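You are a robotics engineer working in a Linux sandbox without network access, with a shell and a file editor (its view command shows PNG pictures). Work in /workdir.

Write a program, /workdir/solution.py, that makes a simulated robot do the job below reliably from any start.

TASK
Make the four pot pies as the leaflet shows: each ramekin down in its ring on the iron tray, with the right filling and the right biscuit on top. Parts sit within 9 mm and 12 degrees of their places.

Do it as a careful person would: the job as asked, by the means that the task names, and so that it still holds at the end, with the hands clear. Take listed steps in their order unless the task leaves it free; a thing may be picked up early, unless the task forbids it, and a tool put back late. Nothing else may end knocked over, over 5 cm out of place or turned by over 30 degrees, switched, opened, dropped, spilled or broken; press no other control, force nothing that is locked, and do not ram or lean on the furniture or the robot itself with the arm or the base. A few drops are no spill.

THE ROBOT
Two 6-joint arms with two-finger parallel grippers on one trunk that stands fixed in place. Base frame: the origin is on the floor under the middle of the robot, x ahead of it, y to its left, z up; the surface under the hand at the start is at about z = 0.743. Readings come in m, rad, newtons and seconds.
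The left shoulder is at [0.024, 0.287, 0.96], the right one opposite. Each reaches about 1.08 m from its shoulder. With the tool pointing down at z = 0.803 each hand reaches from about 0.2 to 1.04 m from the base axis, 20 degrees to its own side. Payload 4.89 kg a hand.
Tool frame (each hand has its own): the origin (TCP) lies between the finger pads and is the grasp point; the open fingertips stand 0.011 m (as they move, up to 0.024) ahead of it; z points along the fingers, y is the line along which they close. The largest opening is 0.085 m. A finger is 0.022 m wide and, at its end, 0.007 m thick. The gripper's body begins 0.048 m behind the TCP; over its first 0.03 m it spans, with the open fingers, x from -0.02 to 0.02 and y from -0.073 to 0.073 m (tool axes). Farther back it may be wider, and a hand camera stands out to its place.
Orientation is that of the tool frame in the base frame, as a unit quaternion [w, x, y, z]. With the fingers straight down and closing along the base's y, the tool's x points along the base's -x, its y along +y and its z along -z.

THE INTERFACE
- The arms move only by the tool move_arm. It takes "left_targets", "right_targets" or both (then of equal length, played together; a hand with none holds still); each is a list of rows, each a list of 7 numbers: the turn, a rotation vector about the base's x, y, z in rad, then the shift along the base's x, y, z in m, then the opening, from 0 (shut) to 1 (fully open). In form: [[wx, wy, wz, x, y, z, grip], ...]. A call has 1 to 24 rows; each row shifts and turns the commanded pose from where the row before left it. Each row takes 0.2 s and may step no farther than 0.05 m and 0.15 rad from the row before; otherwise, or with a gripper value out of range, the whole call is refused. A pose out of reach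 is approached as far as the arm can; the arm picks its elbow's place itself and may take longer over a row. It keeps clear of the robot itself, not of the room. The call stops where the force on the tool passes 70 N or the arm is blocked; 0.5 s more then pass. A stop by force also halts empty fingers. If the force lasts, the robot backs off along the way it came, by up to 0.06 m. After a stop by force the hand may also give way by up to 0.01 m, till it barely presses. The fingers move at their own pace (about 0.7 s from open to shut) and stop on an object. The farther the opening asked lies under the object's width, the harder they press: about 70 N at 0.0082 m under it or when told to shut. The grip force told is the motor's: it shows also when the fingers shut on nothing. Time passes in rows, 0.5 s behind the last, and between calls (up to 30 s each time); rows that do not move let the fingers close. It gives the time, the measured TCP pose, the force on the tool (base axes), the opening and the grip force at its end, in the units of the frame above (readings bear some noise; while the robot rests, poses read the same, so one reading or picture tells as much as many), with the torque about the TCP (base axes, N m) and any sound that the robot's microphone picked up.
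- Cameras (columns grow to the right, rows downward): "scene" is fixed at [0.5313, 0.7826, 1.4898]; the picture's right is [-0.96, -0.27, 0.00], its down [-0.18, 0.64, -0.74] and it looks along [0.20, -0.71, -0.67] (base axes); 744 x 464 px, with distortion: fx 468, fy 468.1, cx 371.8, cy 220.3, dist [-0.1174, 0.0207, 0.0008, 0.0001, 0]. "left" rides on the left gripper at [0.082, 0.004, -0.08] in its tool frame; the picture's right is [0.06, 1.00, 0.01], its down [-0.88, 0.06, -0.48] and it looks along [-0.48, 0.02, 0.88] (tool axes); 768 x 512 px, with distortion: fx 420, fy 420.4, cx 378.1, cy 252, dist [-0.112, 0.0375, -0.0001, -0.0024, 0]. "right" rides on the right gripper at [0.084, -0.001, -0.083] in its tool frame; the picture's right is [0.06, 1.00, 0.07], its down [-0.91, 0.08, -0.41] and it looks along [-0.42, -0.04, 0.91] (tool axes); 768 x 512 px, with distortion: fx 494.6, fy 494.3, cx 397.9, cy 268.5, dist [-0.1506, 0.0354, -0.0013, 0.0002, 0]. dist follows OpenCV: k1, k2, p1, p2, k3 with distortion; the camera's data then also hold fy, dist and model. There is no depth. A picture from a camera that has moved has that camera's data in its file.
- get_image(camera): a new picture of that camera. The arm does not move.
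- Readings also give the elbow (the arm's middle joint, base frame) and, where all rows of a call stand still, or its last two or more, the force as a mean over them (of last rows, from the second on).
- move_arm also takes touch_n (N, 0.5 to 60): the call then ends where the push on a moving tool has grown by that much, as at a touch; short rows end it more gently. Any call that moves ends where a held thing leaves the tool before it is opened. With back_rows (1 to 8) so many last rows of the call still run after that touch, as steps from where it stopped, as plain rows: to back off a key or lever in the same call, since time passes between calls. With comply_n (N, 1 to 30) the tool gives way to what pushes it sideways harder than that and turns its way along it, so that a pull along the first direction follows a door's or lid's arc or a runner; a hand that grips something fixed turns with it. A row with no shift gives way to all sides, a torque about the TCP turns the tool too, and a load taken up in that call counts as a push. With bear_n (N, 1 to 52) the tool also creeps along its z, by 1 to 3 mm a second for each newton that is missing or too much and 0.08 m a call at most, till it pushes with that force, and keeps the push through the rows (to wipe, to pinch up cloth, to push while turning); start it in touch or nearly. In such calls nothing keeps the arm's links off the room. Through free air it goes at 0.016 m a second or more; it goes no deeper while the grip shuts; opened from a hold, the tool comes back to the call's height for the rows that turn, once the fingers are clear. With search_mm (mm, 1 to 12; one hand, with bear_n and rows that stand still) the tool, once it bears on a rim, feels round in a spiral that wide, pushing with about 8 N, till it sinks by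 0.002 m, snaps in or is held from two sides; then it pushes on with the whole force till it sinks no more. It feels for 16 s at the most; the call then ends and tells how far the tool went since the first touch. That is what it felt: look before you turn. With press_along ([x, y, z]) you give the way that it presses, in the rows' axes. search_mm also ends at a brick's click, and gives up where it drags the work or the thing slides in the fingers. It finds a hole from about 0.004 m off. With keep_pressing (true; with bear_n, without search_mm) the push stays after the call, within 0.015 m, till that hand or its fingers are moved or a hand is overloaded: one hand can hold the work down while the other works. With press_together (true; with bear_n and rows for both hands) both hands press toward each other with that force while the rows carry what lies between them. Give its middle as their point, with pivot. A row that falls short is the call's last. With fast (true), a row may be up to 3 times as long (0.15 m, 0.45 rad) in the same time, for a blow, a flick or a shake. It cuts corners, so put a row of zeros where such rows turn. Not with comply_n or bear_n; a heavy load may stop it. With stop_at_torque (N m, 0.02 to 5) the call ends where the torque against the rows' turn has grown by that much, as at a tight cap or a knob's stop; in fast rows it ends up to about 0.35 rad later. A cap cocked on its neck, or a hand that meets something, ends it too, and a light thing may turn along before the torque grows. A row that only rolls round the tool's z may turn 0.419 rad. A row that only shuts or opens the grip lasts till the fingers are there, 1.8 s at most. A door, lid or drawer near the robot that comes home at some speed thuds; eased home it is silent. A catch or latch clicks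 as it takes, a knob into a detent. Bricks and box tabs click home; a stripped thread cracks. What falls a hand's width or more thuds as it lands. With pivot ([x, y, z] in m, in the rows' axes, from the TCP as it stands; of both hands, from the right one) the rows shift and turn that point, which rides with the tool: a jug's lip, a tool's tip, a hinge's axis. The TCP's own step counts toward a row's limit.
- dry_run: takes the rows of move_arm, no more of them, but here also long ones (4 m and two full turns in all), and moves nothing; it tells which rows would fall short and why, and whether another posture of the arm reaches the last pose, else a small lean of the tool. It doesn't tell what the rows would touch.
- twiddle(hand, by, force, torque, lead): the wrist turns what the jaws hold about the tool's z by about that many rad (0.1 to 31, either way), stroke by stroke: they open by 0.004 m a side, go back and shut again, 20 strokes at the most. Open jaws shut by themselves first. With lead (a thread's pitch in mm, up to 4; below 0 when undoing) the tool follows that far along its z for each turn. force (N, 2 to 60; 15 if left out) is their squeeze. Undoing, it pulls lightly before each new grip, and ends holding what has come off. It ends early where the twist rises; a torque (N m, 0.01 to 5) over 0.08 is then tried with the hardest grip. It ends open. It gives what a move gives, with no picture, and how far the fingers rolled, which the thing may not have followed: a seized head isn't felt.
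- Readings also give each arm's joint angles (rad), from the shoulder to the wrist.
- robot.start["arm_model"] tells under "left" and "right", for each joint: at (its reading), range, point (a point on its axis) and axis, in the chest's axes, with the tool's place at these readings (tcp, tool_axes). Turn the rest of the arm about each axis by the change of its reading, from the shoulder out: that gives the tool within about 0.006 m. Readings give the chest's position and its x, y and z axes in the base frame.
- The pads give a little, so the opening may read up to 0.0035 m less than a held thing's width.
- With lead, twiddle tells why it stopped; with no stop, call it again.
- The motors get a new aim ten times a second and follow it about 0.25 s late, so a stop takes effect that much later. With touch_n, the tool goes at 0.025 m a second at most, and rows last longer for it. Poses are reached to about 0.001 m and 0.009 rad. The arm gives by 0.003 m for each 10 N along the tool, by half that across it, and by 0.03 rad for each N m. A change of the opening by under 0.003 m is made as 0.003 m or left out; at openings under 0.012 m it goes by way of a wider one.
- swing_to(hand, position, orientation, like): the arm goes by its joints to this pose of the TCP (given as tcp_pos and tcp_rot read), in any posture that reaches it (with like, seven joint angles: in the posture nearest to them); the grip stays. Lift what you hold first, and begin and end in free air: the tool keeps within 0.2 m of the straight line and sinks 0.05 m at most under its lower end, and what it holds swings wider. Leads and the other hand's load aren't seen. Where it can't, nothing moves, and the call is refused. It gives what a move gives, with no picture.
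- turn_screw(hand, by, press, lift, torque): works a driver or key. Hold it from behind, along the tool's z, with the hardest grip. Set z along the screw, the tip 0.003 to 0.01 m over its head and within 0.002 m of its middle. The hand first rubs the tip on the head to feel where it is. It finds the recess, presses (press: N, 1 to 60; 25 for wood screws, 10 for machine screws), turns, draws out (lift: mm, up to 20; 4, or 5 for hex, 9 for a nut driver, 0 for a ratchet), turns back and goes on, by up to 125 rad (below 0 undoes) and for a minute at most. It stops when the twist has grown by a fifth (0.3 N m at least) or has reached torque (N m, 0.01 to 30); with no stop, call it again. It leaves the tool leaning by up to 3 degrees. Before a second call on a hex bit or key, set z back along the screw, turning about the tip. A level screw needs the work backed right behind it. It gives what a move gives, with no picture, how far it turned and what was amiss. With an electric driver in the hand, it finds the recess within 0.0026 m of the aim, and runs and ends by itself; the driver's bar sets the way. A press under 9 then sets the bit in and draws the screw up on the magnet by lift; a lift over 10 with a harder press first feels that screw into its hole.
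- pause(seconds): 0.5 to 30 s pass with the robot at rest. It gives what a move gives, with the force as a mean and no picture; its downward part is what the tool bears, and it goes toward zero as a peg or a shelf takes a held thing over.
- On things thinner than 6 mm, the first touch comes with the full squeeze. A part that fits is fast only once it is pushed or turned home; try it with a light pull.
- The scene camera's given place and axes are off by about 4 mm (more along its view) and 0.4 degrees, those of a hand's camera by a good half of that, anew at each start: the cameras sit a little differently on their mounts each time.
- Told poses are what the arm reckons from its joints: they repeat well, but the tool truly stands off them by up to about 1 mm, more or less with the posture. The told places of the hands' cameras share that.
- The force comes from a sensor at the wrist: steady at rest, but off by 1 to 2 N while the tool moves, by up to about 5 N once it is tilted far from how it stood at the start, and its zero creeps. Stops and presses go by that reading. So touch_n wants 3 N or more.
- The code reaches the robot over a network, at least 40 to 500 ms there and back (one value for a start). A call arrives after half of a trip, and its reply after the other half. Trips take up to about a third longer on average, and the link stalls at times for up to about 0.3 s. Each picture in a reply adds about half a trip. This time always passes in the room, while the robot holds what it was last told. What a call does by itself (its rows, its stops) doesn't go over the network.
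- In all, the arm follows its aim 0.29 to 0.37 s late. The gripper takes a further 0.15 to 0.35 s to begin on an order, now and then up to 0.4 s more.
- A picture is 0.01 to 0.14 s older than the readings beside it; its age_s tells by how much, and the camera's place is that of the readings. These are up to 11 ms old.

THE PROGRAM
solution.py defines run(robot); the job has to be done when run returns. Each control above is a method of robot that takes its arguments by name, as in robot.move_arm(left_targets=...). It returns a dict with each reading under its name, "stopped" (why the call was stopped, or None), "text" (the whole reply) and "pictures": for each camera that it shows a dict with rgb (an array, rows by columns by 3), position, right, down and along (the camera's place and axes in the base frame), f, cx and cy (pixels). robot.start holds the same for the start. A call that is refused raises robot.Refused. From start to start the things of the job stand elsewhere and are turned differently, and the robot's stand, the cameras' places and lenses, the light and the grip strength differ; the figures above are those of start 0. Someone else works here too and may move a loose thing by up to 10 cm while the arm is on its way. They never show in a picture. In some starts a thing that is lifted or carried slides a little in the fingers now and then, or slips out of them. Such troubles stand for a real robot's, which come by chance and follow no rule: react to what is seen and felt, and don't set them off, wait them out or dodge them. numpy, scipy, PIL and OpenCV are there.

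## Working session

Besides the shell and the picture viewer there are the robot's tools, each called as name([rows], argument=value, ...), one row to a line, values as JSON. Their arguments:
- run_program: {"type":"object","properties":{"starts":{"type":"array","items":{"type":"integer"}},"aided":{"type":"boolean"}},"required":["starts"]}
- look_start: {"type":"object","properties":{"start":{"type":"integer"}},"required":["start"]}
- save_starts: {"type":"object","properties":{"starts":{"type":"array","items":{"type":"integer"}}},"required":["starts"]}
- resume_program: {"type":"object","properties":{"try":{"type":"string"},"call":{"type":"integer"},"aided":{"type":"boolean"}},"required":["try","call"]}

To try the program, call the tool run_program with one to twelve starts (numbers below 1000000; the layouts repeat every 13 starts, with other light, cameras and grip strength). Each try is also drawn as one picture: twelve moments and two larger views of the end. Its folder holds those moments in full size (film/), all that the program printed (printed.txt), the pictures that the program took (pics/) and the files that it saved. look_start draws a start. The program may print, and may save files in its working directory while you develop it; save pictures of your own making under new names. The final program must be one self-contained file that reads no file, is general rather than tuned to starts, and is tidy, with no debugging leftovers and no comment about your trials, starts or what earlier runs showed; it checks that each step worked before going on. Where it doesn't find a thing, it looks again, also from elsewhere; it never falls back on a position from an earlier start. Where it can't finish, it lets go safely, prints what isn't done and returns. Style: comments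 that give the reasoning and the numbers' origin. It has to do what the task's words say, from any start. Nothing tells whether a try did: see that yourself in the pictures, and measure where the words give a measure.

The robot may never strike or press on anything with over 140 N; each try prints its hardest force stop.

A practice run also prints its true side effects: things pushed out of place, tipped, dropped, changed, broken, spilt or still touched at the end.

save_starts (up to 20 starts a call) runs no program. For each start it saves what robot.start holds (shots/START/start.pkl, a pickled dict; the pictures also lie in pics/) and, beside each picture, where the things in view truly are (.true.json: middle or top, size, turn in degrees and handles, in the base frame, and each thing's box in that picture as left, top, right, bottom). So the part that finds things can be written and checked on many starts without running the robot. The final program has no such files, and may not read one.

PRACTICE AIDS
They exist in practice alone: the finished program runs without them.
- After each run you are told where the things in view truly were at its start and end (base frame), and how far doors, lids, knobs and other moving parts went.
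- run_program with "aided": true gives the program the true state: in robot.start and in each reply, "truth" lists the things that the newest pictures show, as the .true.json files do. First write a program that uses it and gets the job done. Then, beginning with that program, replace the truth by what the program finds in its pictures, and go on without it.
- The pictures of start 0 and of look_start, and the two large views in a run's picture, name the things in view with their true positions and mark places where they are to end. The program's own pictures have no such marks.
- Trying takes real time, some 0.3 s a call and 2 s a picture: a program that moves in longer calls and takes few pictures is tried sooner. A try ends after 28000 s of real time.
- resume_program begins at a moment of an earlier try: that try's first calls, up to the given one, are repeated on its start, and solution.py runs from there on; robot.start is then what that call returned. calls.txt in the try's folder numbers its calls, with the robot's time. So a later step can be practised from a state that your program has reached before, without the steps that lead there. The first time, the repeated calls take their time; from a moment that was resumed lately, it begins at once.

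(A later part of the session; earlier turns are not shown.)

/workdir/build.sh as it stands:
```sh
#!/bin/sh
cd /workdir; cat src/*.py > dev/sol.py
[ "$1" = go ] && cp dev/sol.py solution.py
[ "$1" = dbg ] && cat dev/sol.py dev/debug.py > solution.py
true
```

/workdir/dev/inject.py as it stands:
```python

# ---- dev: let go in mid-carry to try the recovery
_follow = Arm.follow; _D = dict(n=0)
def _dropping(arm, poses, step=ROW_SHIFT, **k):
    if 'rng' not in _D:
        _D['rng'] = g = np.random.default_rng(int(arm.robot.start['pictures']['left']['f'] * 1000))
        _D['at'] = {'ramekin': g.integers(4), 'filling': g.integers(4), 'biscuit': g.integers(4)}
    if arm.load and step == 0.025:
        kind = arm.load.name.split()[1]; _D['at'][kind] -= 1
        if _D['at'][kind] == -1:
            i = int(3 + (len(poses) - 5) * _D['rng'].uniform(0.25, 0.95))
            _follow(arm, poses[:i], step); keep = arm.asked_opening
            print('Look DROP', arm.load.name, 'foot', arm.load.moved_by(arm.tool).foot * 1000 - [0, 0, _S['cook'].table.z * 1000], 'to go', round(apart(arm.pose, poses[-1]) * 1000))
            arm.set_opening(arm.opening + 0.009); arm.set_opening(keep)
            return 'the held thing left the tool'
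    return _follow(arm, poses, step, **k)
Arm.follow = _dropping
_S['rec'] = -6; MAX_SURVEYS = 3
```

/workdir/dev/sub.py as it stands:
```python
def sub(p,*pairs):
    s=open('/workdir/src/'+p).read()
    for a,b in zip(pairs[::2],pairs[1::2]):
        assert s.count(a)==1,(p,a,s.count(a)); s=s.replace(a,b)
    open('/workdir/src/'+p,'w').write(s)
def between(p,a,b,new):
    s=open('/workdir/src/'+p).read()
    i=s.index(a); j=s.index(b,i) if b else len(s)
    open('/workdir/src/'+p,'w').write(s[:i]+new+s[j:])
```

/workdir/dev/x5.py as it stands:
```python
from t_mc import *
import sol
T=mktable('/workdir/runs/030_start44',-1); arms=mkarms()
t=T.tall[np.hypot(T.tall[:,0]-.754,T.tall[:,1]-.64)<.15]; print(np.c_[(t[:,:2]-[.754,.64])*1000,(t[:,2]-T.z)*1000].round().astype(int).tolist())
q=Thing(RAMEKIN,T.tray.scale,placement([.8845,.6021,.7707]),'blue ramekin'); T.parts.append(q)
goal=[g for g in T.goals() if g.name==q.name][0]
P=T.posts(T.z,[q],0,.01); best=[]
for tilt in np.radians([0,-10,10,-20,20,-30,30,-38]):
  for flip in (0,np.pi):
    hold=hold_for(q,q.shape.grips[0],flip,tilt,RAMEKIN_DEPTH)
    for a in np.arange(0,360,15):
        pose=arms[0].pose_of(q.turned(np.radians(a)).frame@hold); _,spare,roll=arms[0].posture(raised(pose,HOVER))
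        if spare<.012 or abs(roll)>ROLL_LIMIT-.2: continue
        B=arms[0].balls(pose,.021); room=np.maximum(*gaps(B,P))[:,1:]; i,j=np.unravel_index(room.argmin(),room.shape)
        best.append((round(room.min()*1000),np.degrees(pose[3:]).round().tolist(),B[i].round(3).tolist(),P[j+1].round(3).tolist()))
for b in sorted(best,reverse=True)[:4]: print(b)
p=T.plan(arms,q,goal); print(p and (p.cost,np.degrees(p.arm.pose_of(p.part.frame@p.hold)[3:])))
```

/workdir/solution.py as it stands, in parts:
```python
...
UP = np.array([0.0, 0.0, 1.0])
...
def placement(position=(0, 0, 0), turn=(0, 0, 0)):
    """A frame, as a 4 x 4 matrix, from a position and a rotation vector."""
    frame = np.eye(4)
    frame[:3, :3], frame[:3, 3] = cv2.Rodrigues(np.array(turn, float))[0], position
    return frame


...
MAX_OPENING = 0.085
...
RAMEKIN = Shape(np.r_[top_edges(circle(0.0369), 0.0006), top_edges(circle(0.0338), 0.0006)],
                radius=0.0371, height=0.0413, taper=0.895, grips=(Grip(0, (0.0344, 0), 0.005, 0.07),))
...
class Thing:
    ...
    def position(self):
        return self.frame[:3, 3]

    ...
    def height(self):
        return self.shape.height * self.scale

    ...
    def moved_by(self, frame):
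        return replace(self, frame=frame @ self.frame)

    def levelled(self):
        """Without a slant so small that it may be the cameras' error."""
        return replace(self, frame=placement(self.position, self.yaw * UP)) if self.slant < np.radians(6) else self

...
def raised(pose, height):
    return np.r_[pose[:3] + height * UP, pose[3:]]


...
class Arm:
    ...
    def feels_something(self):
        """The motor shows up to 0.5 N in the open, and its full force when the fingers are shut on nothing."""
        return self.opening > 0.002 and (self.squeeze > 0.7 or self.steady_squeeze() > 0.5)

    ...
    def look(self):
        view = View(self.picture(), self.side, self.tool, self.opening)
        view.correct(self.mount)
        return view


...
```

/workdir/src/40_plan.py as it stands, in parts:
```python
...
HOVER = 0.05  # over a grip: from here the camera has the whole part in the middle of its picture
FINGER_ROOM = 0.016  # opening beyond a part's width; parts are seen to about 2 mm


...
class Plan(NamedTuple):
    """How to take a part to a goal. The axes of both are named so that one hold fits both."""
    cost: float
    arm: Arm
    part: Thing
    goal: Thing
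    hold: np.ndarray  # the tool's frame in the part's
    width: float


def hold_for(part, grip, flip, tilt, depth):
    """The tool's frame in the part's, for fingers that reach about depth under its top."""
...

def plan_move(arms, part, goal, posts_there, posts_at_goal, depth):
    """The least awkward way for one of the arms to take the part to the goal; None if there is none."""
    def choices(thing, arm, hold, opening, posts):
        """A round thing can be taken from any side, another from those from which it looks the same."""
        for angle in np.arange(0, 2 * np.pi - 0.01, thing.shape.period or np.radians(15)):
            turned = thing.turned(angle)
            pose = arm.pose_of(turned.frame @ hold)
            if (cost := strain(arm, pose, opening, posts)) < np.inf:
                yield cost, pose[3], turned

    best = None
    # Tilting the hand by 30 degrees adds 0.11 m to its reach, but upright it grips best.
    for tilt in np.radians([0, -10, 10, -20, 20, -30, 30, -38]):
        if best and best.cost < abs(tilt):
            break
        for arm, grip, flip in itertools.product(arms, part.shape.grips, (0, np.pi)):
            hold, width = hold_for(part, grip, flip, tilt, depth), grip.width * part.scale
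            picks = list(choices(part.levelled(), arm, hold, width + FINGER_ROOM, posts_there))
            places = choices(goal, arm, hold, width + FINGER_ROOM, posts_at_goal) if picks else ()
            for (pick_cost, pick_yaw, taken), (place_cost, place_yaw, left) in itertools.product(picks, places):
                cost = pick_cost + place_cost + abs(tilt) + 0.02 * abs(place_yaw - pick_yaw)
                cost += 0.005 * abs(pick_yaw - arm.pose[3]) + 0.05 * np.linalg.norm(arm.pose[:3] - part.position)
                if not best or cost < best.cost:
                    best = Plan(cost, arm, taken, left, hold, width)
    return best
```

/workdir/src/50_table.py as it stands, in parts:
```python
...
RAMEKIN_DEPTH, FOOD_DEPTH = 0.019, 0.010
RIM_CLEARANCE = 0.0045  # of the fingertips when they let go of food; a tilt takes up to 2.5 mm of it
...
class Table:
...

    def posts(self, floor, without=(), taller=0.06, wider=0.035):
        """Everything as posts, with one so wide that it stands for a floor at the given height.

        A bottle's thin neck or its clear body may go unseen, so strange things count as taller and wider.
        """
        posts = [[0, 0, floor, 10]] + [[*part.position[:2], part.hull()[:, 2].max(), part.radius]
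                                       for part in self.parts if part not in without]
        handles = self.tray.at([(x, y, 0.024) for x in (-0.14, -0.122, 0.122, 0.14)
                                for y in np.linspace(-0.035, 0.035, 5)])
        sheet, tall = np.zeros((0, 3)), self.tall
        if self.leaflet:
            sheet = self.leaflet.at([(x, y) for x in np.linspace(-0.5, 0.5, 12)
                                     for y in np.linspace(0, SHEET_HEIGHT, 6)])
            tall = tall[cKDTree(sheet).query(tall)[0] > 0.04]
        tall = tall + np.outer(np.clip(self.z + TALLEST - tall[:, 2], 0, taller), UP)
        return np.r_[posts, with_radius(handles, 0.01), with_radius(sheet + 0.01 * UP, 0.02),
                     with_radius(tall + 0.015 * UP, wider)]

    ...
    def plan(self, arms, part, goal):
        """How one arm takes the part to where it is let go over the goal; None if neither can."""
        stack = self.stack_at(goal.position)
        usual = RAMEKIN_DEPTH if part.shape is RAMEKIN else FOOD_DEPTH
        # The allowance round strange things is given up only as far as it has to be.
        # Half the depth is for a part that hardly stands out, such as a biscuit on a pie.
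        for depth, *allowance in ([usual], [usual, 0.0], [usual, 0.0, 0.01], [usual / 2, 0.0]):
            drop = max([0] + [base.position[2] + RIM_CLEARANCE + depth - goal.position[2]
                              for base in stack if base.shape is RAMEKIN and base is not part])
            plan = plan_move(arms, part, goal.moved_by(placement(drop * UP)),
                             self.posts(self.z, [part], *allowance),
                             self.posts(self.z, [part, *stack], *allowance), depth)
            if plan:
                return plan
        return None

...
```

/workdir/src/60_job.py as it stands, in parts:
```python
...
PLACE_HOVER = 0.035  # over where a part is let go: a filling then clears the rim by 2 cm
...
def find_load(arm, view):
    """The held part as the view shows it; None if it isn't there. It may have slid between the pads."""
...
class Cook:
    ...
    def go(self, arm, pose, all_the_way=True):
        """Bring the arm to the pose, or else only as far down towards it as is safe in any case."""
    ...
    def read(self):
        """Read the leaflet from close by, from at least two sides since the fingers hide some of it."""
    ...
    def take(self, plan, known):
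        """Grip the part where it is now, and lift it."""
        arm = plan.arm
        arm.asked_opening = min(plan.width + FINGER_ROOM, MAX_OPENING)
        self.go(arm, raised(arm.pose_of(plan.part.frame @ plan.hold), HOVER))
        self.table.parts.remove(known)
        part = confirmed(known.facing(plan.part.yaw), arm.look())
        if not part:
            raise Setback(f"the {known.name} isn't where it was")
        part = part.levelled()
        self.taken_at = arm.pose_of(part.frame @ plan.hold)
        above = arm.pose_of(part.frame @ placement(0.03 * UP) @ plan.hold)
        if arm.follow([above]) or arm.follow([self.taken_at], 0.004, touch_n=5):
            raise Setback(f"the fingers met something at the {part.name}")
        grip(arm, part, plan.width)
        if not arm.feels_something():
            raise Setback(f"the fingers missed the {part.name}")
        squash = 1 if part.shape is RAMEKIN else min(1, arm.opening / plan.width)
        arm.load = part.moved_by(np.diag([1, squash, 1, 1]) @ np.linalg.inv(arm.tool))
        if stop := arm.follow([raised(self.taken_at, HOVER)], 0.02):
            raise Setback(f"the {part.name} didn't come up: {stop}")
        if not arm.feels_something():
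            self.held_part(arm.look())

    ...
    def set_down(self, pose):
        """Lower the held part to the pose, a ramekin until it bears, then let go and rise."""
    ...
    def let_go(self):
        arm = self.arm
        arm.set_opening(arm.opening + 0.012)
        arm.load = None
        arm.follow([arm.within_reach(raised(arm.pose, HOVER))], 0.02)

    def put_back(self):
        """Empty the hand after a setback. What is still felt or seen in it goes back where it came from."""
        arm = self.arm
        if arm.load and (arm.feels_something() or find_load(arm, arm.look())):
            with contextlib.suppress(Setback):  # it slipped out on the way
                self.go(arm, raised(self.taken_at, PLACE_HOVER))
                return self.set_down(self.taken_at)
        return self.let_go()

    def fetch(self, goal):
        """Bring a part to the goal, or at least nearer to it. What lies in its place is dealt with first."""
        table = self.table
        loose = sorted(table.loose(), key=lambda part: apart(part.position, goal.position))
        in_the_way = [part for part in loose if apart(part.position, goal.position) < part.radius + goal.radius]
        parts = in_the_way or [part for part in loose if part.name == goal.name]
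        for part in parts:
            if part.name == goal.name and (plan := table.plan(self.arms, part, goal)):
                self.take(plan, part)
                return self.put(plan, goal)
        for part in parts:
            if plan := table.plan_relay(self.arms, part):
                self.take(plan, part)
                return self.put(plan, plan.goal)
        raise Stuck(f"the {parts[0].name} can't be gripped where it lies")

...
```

```bash
cd /workdir/dev; python - <<'E'
from sub import *
sub('40_plan.py','''FINGER_ROOM = 0.016  # opening beyond a part's width; parts are seen to about 2 mm
''','''

class Leeway(NamedTuple):
    """What a plan allows for. It is given up only where there is no other way."""
    taller: float = 0.06  # than a strange thing looks, since a thin neck may go unseen
    wider: float = 0.035  # and so may the clear body under a cap
    finger_room: float = 0.016  # opening beyond a part's width; parts are seen to about 2 mm
    depth: float = 1.0  # share of the usual grip; half is for a part that hardly stands out of a ramekin


LEEWAYS = [Leeway(), Leeway(taller=0.0), Leeway(0.0, 0.01, 0.008), Leeway(0.0, 0.01, 0.008, depth=0.5)]
''','''    width: float

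''','''    width: float
    opening: float  # of the fingers on their way to the part

''','posts_at_goal, depth):','posts_at_goal, depth, finger_room):',
'''            picks = list(choices(part.levelled(), arm, hold, width + FINGER_ROOM, posts_there))
            places = choices(goal, arm, hold, width + FINGER_ROOM, posts_at_goal) if picks else ()
''','''            opening = min(width + finger_room, MAX_OPENING)
            picks = list(choices(part.levelled(), arm, hold, opening, posts_there))
            places = choices(goal, arm, hold, opening, posts_at_goal) if picks else ()
''','left, hold, width)','left, hold, width, opening)')
sub('60_job.py','min(plan.width + FINGER_ROOM, MAX_OPENING)','plan.opening')
between('50_table.py','    def posts(','        posts = [[0','''    def posts(self, floor, without=(), leeway=Leeway()):
        """Everything as posts, with one so wide that it stands for a floor at the given height."""
''')
sub('50_table.py','0, taller), UP)','0, leeway.taller), UP)','UP, wider)]','UP, leeway.wider)]')
between('50_table.py','        usual = RAMEKIN_DEPTH','            if plan:','''        for leeway in LEEWAYS:
            depth = leeway.depth * (RAMEKIN_DEPTH if part.shape is RAMEKIN else FOOD_DEPTH)
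            drop = max([0] + [base.position[2] + RIM_CLEARANCE + depth - goal.position[2]
                              for base in stack if base.shape is RAMEKIN and base is not part])
            plan = plan_move(arms, part, goal.moved_by(placement(drop * UP)), self.posts(self.z, [part], leeway),
                             self.posts(self.z, [part, *stack], leeway), depth, leeway.finger_room)
''')
E
cd ..; ./build.sh dbg; cd dev; sed -i 's/\[q\],0,.01)/[q],LEEWAYS[2])/' x5.py; python x5.py | tail -1; python replay.py 020_start44 2>&1 | grep -E "pies|Not|Err"; cat inject.py >> ../solution.py
```

```text
(np.float64(1.5241454774645207), array([ 75.  ,  -4.01, -38.  ]))
The four pies are made.
```

run_program(starts=[41,44], aided=true)

```text
start 41: the program ran to its end; ended at 753 s after 416 calls; force stops 0; side effects: none; picture: runs/031_start41/film.png
truly, at the start (base frame, m): iron pie tray middle [0.83, -0.036, 0.744], turned -176.0 degrees; white ramekin middle [0.696, 0.276, 0.753], turned -127.0 degrees; white ramekin middle [0.764, 0.169, 0.753], turned 39.0 degrees; red ramekin middle [1.054, 0.161, 0.753], turned -121.0 degrees; blue ramekin middle [0.971, 0.29, 0.753], turned 35.0 degrees; gravy filling middle [0.771, -0.427, 0.754], turned -85.0 degrees; vegetable filling middle [0.758, -0.506, 0.754], turned -179.0 degrees; vegetable filling middle [0.882, -0.375, 0.754], turned 33.0 degrees; gravy filling middle [0.668, -0.333, 0.754], turned -161.0 degrees; round biscuit middle [0.749, -0.34, 0.749], turned 18.0 degrees; round biscuit middle [0.681, -0.426, 0.749], turned -166.0 degrees; heart biscuit middle [0.852, -0.295, 0.749], turned -163.0 degrees; star biscuit middle [0.636, -0.557, 0.748], turned -122.0 degrees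; pastry board middle [0.764, -0.411, 0.736], turned -81.0 degrees
truly, at the end (base frame, m): iron pie tray middle [0.83, -0.036, 0.744], turned -176.0 degrees; white ramekin middle [0.779, -0.091, 0.758], turned -116.0 degrees; white ramekin middle [0.887, -0.083, 0.758], turned 43.0 degrees; red ramekin middle [0.879, 0.019, 0.758], turned -118.0 degrees; blue ramekin middle [0.771, 0.01, 0.758], turned 23.0 degrees; gravy filling middle [0.774, 0.01, 0.756], turned -82.0 degrees; vegetable filling middle [0.88, 0.019, 0.756], turned 156.0 degrees; vegetable filling middle [0.779, -0.091, 0.756], turned 39.0 degrees; gravy filling middle [0.887, -0.081, 0.756], turned -158.0 degrees; round biscuit middle [0.888, -0.083, 0.78], turned 22.0 degrees; round biscuit middle [0.781, -0.092, 0.78], turned -160.0 degrees; heart biscuit middle [0.953, -0.098, 0.746], turned -143.0 degrees; star biscuit middle [0.636, -0.557, 0.748], turned -122.0 degrees

start 44: the program ran to its end; ended at 806 s after 433 calls; force stops 0; side effects: none; picture: runs/031_start44/film.png
truly, at the start (base frame, m): iron pie tray middle [0.768, 0.071, 0.744], turned -176.0 degrees; white ramekin middle [0.65, 0.286, 0.753], turned -41.0 degrees; white ramekin middle [0.761, 0.444, 0.753], turned -82.0 degrees; red ramekin middle [0.854, 0.291, 0.753], turned 94.0 degrees; blue ramekin middle [0.899, 0.505, 0.753], turned -90.0 degrees; gravy filling middle [0.751, -0.302, 0.754], turned -10.0 degrees; gravy filling middle [0.881, -0.315, 0.754], turned -68.0 degrees; vegetable filling middle [0.695, -0.215, 0.754], turned -155.0 degrees; vegetable filling middle [0.969, -0.282, 0.754], turned -76.0 degrees; round biscuit middle [0.791, -0.157, 0.75], turned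 -63.0 degrees; round biscuit middle [0.882, -0.158, 0.75], turned -44.0 degrees; heart biscuit middle [0.825, -0.222, 0.75], turned 28.0 degrees; star biscuit middle [0.672, -0.288, 0.742], turned -93.0 degrees; pastry board middle [0.836, -0.247, 0.737], turned -67.0 degrees; soup can middle [1.067, -0.429, 0.807], turned 154.0 degrees
truly, at the end (base frame, m): iron pie tray middle [0.768, 0.071, 0.744], turned -176.0 degrees; white ramekin middle [0.822, 0.028, 0.758], turned -35.0 degrees; white ramekin middle [0.721, 0.019, 0.758], turned -84.0 degrees; red ramekin middle [0.816, 0.123, 0.758], turned 99.0 degrees; blue ramekin middle [0.713, 0.117, 0.758], turned -148.0 degrees; gravy filling middle [0.822, 0.027, 0.756], turned 0.0 degrees; gravy filling middle [0.721, 0.018, 0.756], turned -64.0 degrees; vegetable filling middle [0.815, 0.123, 0.756], turned -151.0 degrees; vegetable filling middle [0.711, 0.118, 0.756], turned -51.0 degrees; round biscuit middle [0.822, 0.028, 0.778], turned -59.0 degrees; round biscuit middle [0.722, 0.018, 0.778], turned -39.0 degrees; heart biscuit middle [0.817, 0.127, 0.778], turned -175.0 degrees; star biscuit middle [0.716, 0.117, 0.778], turned -105.0 degrees; dish soap middle [0.754, 0.64, 0.846], turned -31.0 degrees
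```

```bash
cd /workdir; python dev/rep.py 031 | grep -E "==|Not|follow" | cut -c1-150; python -c "
import cv2; im=cv2.imread('runs/030_start43/film.png'); print(im.shape)"
```

```text
== 031_start41 L2 FAIL r 2.2mm 0deg f 2.3mm 0deg b 582.7mm 33deg
   Not finished, because the heart biscuit can't be gripped where it lies. Not in place: heart biscuit, star biscuit.
== 031_start44 L5 OK r 2.5mm 0deg f 4.6mm 0deg b 4.7mm 1deg
      follow [ 160.4 -334.1   -9.3] [-4.5  0.  -0. ] [ 0.4  0.1 -0.4] stopped in row 1 (right hand): the held thing left the tool;
(1000, 1280, 3)
```

View /workdir/runs/030_start43/film.png

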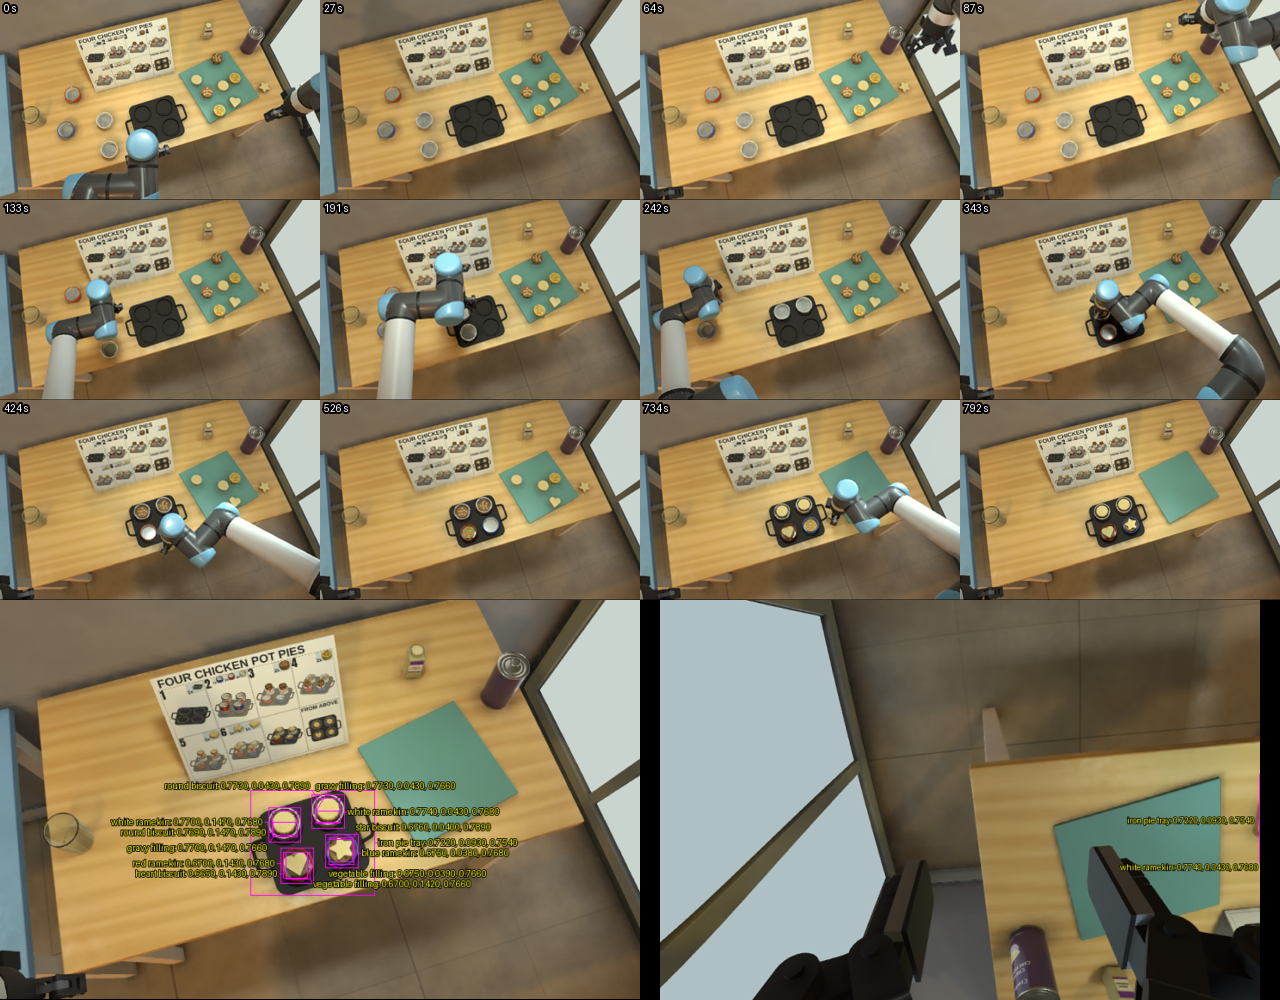

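```bash
cd /workdir; grep -B4 -A7 "stopped in row 1 (right" runs/031_start44/printed.txt | cut -c1-200
```

```text
   conf 57 [0.5 0.2 0. ] yaw 0.0 sl 2.3 sup 0.90 
t 384 call 209 plan gravy filling [ 882.6 -314.2  767.1] ('right', np.float64(0.02), array([45.,  0.,  0.]), array([49.5]))
   conf 58 [-0.8 -0.3  0.1] yaw 0.0 sl 0.4 sup 0.96 
   grip 2.8/2.4/F1.8 3.5/3.1/F2.8 idle 0
   follow [ 160.4 -334.1   -9.3] [-4.5  0.  -0. ] [ 0.4  0.1 -0.4] stopped in row 1 (right hand): the held thing left the tool;
Looking again, because the right arm stopped on its way: stopped in row 1 (right hand): the held thing left the tool; the commanded pose is now the measured one.
around 62 [ 881.7 -314.5] 12 [('heart biscuit', array([ 824.5, -218.6,  757. ]), 0), ('vegetable filling', array([ 969.9, -281.9,  766.5]), 0), ('round biscuit', array([ 882.9, -157.6,  758.2]), 2), (
t 428 call 237 plan gravy filling [ 882.  -314.5  768. ] ('right', np.float64(0.02), array([-45.,   0.,   0.]), array([-40.5]))
   conf 63 [-0.2  0.2 -0. ] yaw -0.0 sl 2.1 sup 0.99 
   grip 2.8/2.0/F1.6 3.5/2.8/F2.0 idle 0
   load pic 64 [0. 0. 0.] yaw 0.0 sl 0.3 sup 0.99 F 1.5 w 50.0
   conf 65 [ 0.1 -1.3 -0.3] yaw 0.0 sl 0.7 sup 0.94 
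t 469 call 258 plan vegetable filling [ 695.9 -215.3  766. ] ('left', np.float64(0.1), array([45.,  0.,  0.]), array([49.5]))
```

```bash
cd /workdir/dev; python - <<'E'
from sub import *
between('60_job.py','    def put_back','    def fetch','''    def put_back(self):
        """Empty the hand after a setback. What is still felt or seen in it goes back where it came from.

        A move also stops for a part that has only stirred in the fingers, hence several tries.
        """
        arm = self.arm
        for _ in range(3):
            if not (arm.load and (arm.feels_something() or find_load(arm, arm.look()))):
                break
            with contextlib.suppress(Setback):
                self.go(arm, raised(self.taken_at, PLACE_HOVER))
                return self.set_down(self.taken_at)
        return self.let_go()

''')
E
cd ..; ./build.sh go; awk 'length>120{print FILENAME": "FNR": "length}' solution.py; python -m pyflakes solution.py 2>&1 | head; python - <<'E'
import ast,re
s=open('/workdir/solution.py').read(); t=ast.parse(s)
names=[n.name for n in ast.walk(t) if isinstance(n,(ast.FunctionDef,ast.ClassDef))]+[x.id for n in t.body if isinstance(n,ast.Assign) for x in ast.walk(n.targets[0]) if isinstance(x,ast.Name)]+[a.asname or a.name for n in t.body if isinstance(n,(ast.Import,ast.ImportFrom)) for a in n.names]
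print('unused',[n for n in names if len(re.findall(r'\b'+n+r'\b',s))<2])
E
grep -n -i -E "truth|debug|open\(|\bstart [0-9]|trial|earlier|practice" solution.py; cd dev; python replay.py 020_start44 2>&1 | tail -2
```

```text
python3.13: No module named pyflakes
unused []
251:    def misses(trial):
254:                               in zip(views, model(trial * doubt), matches)])
The four pies are made.
```

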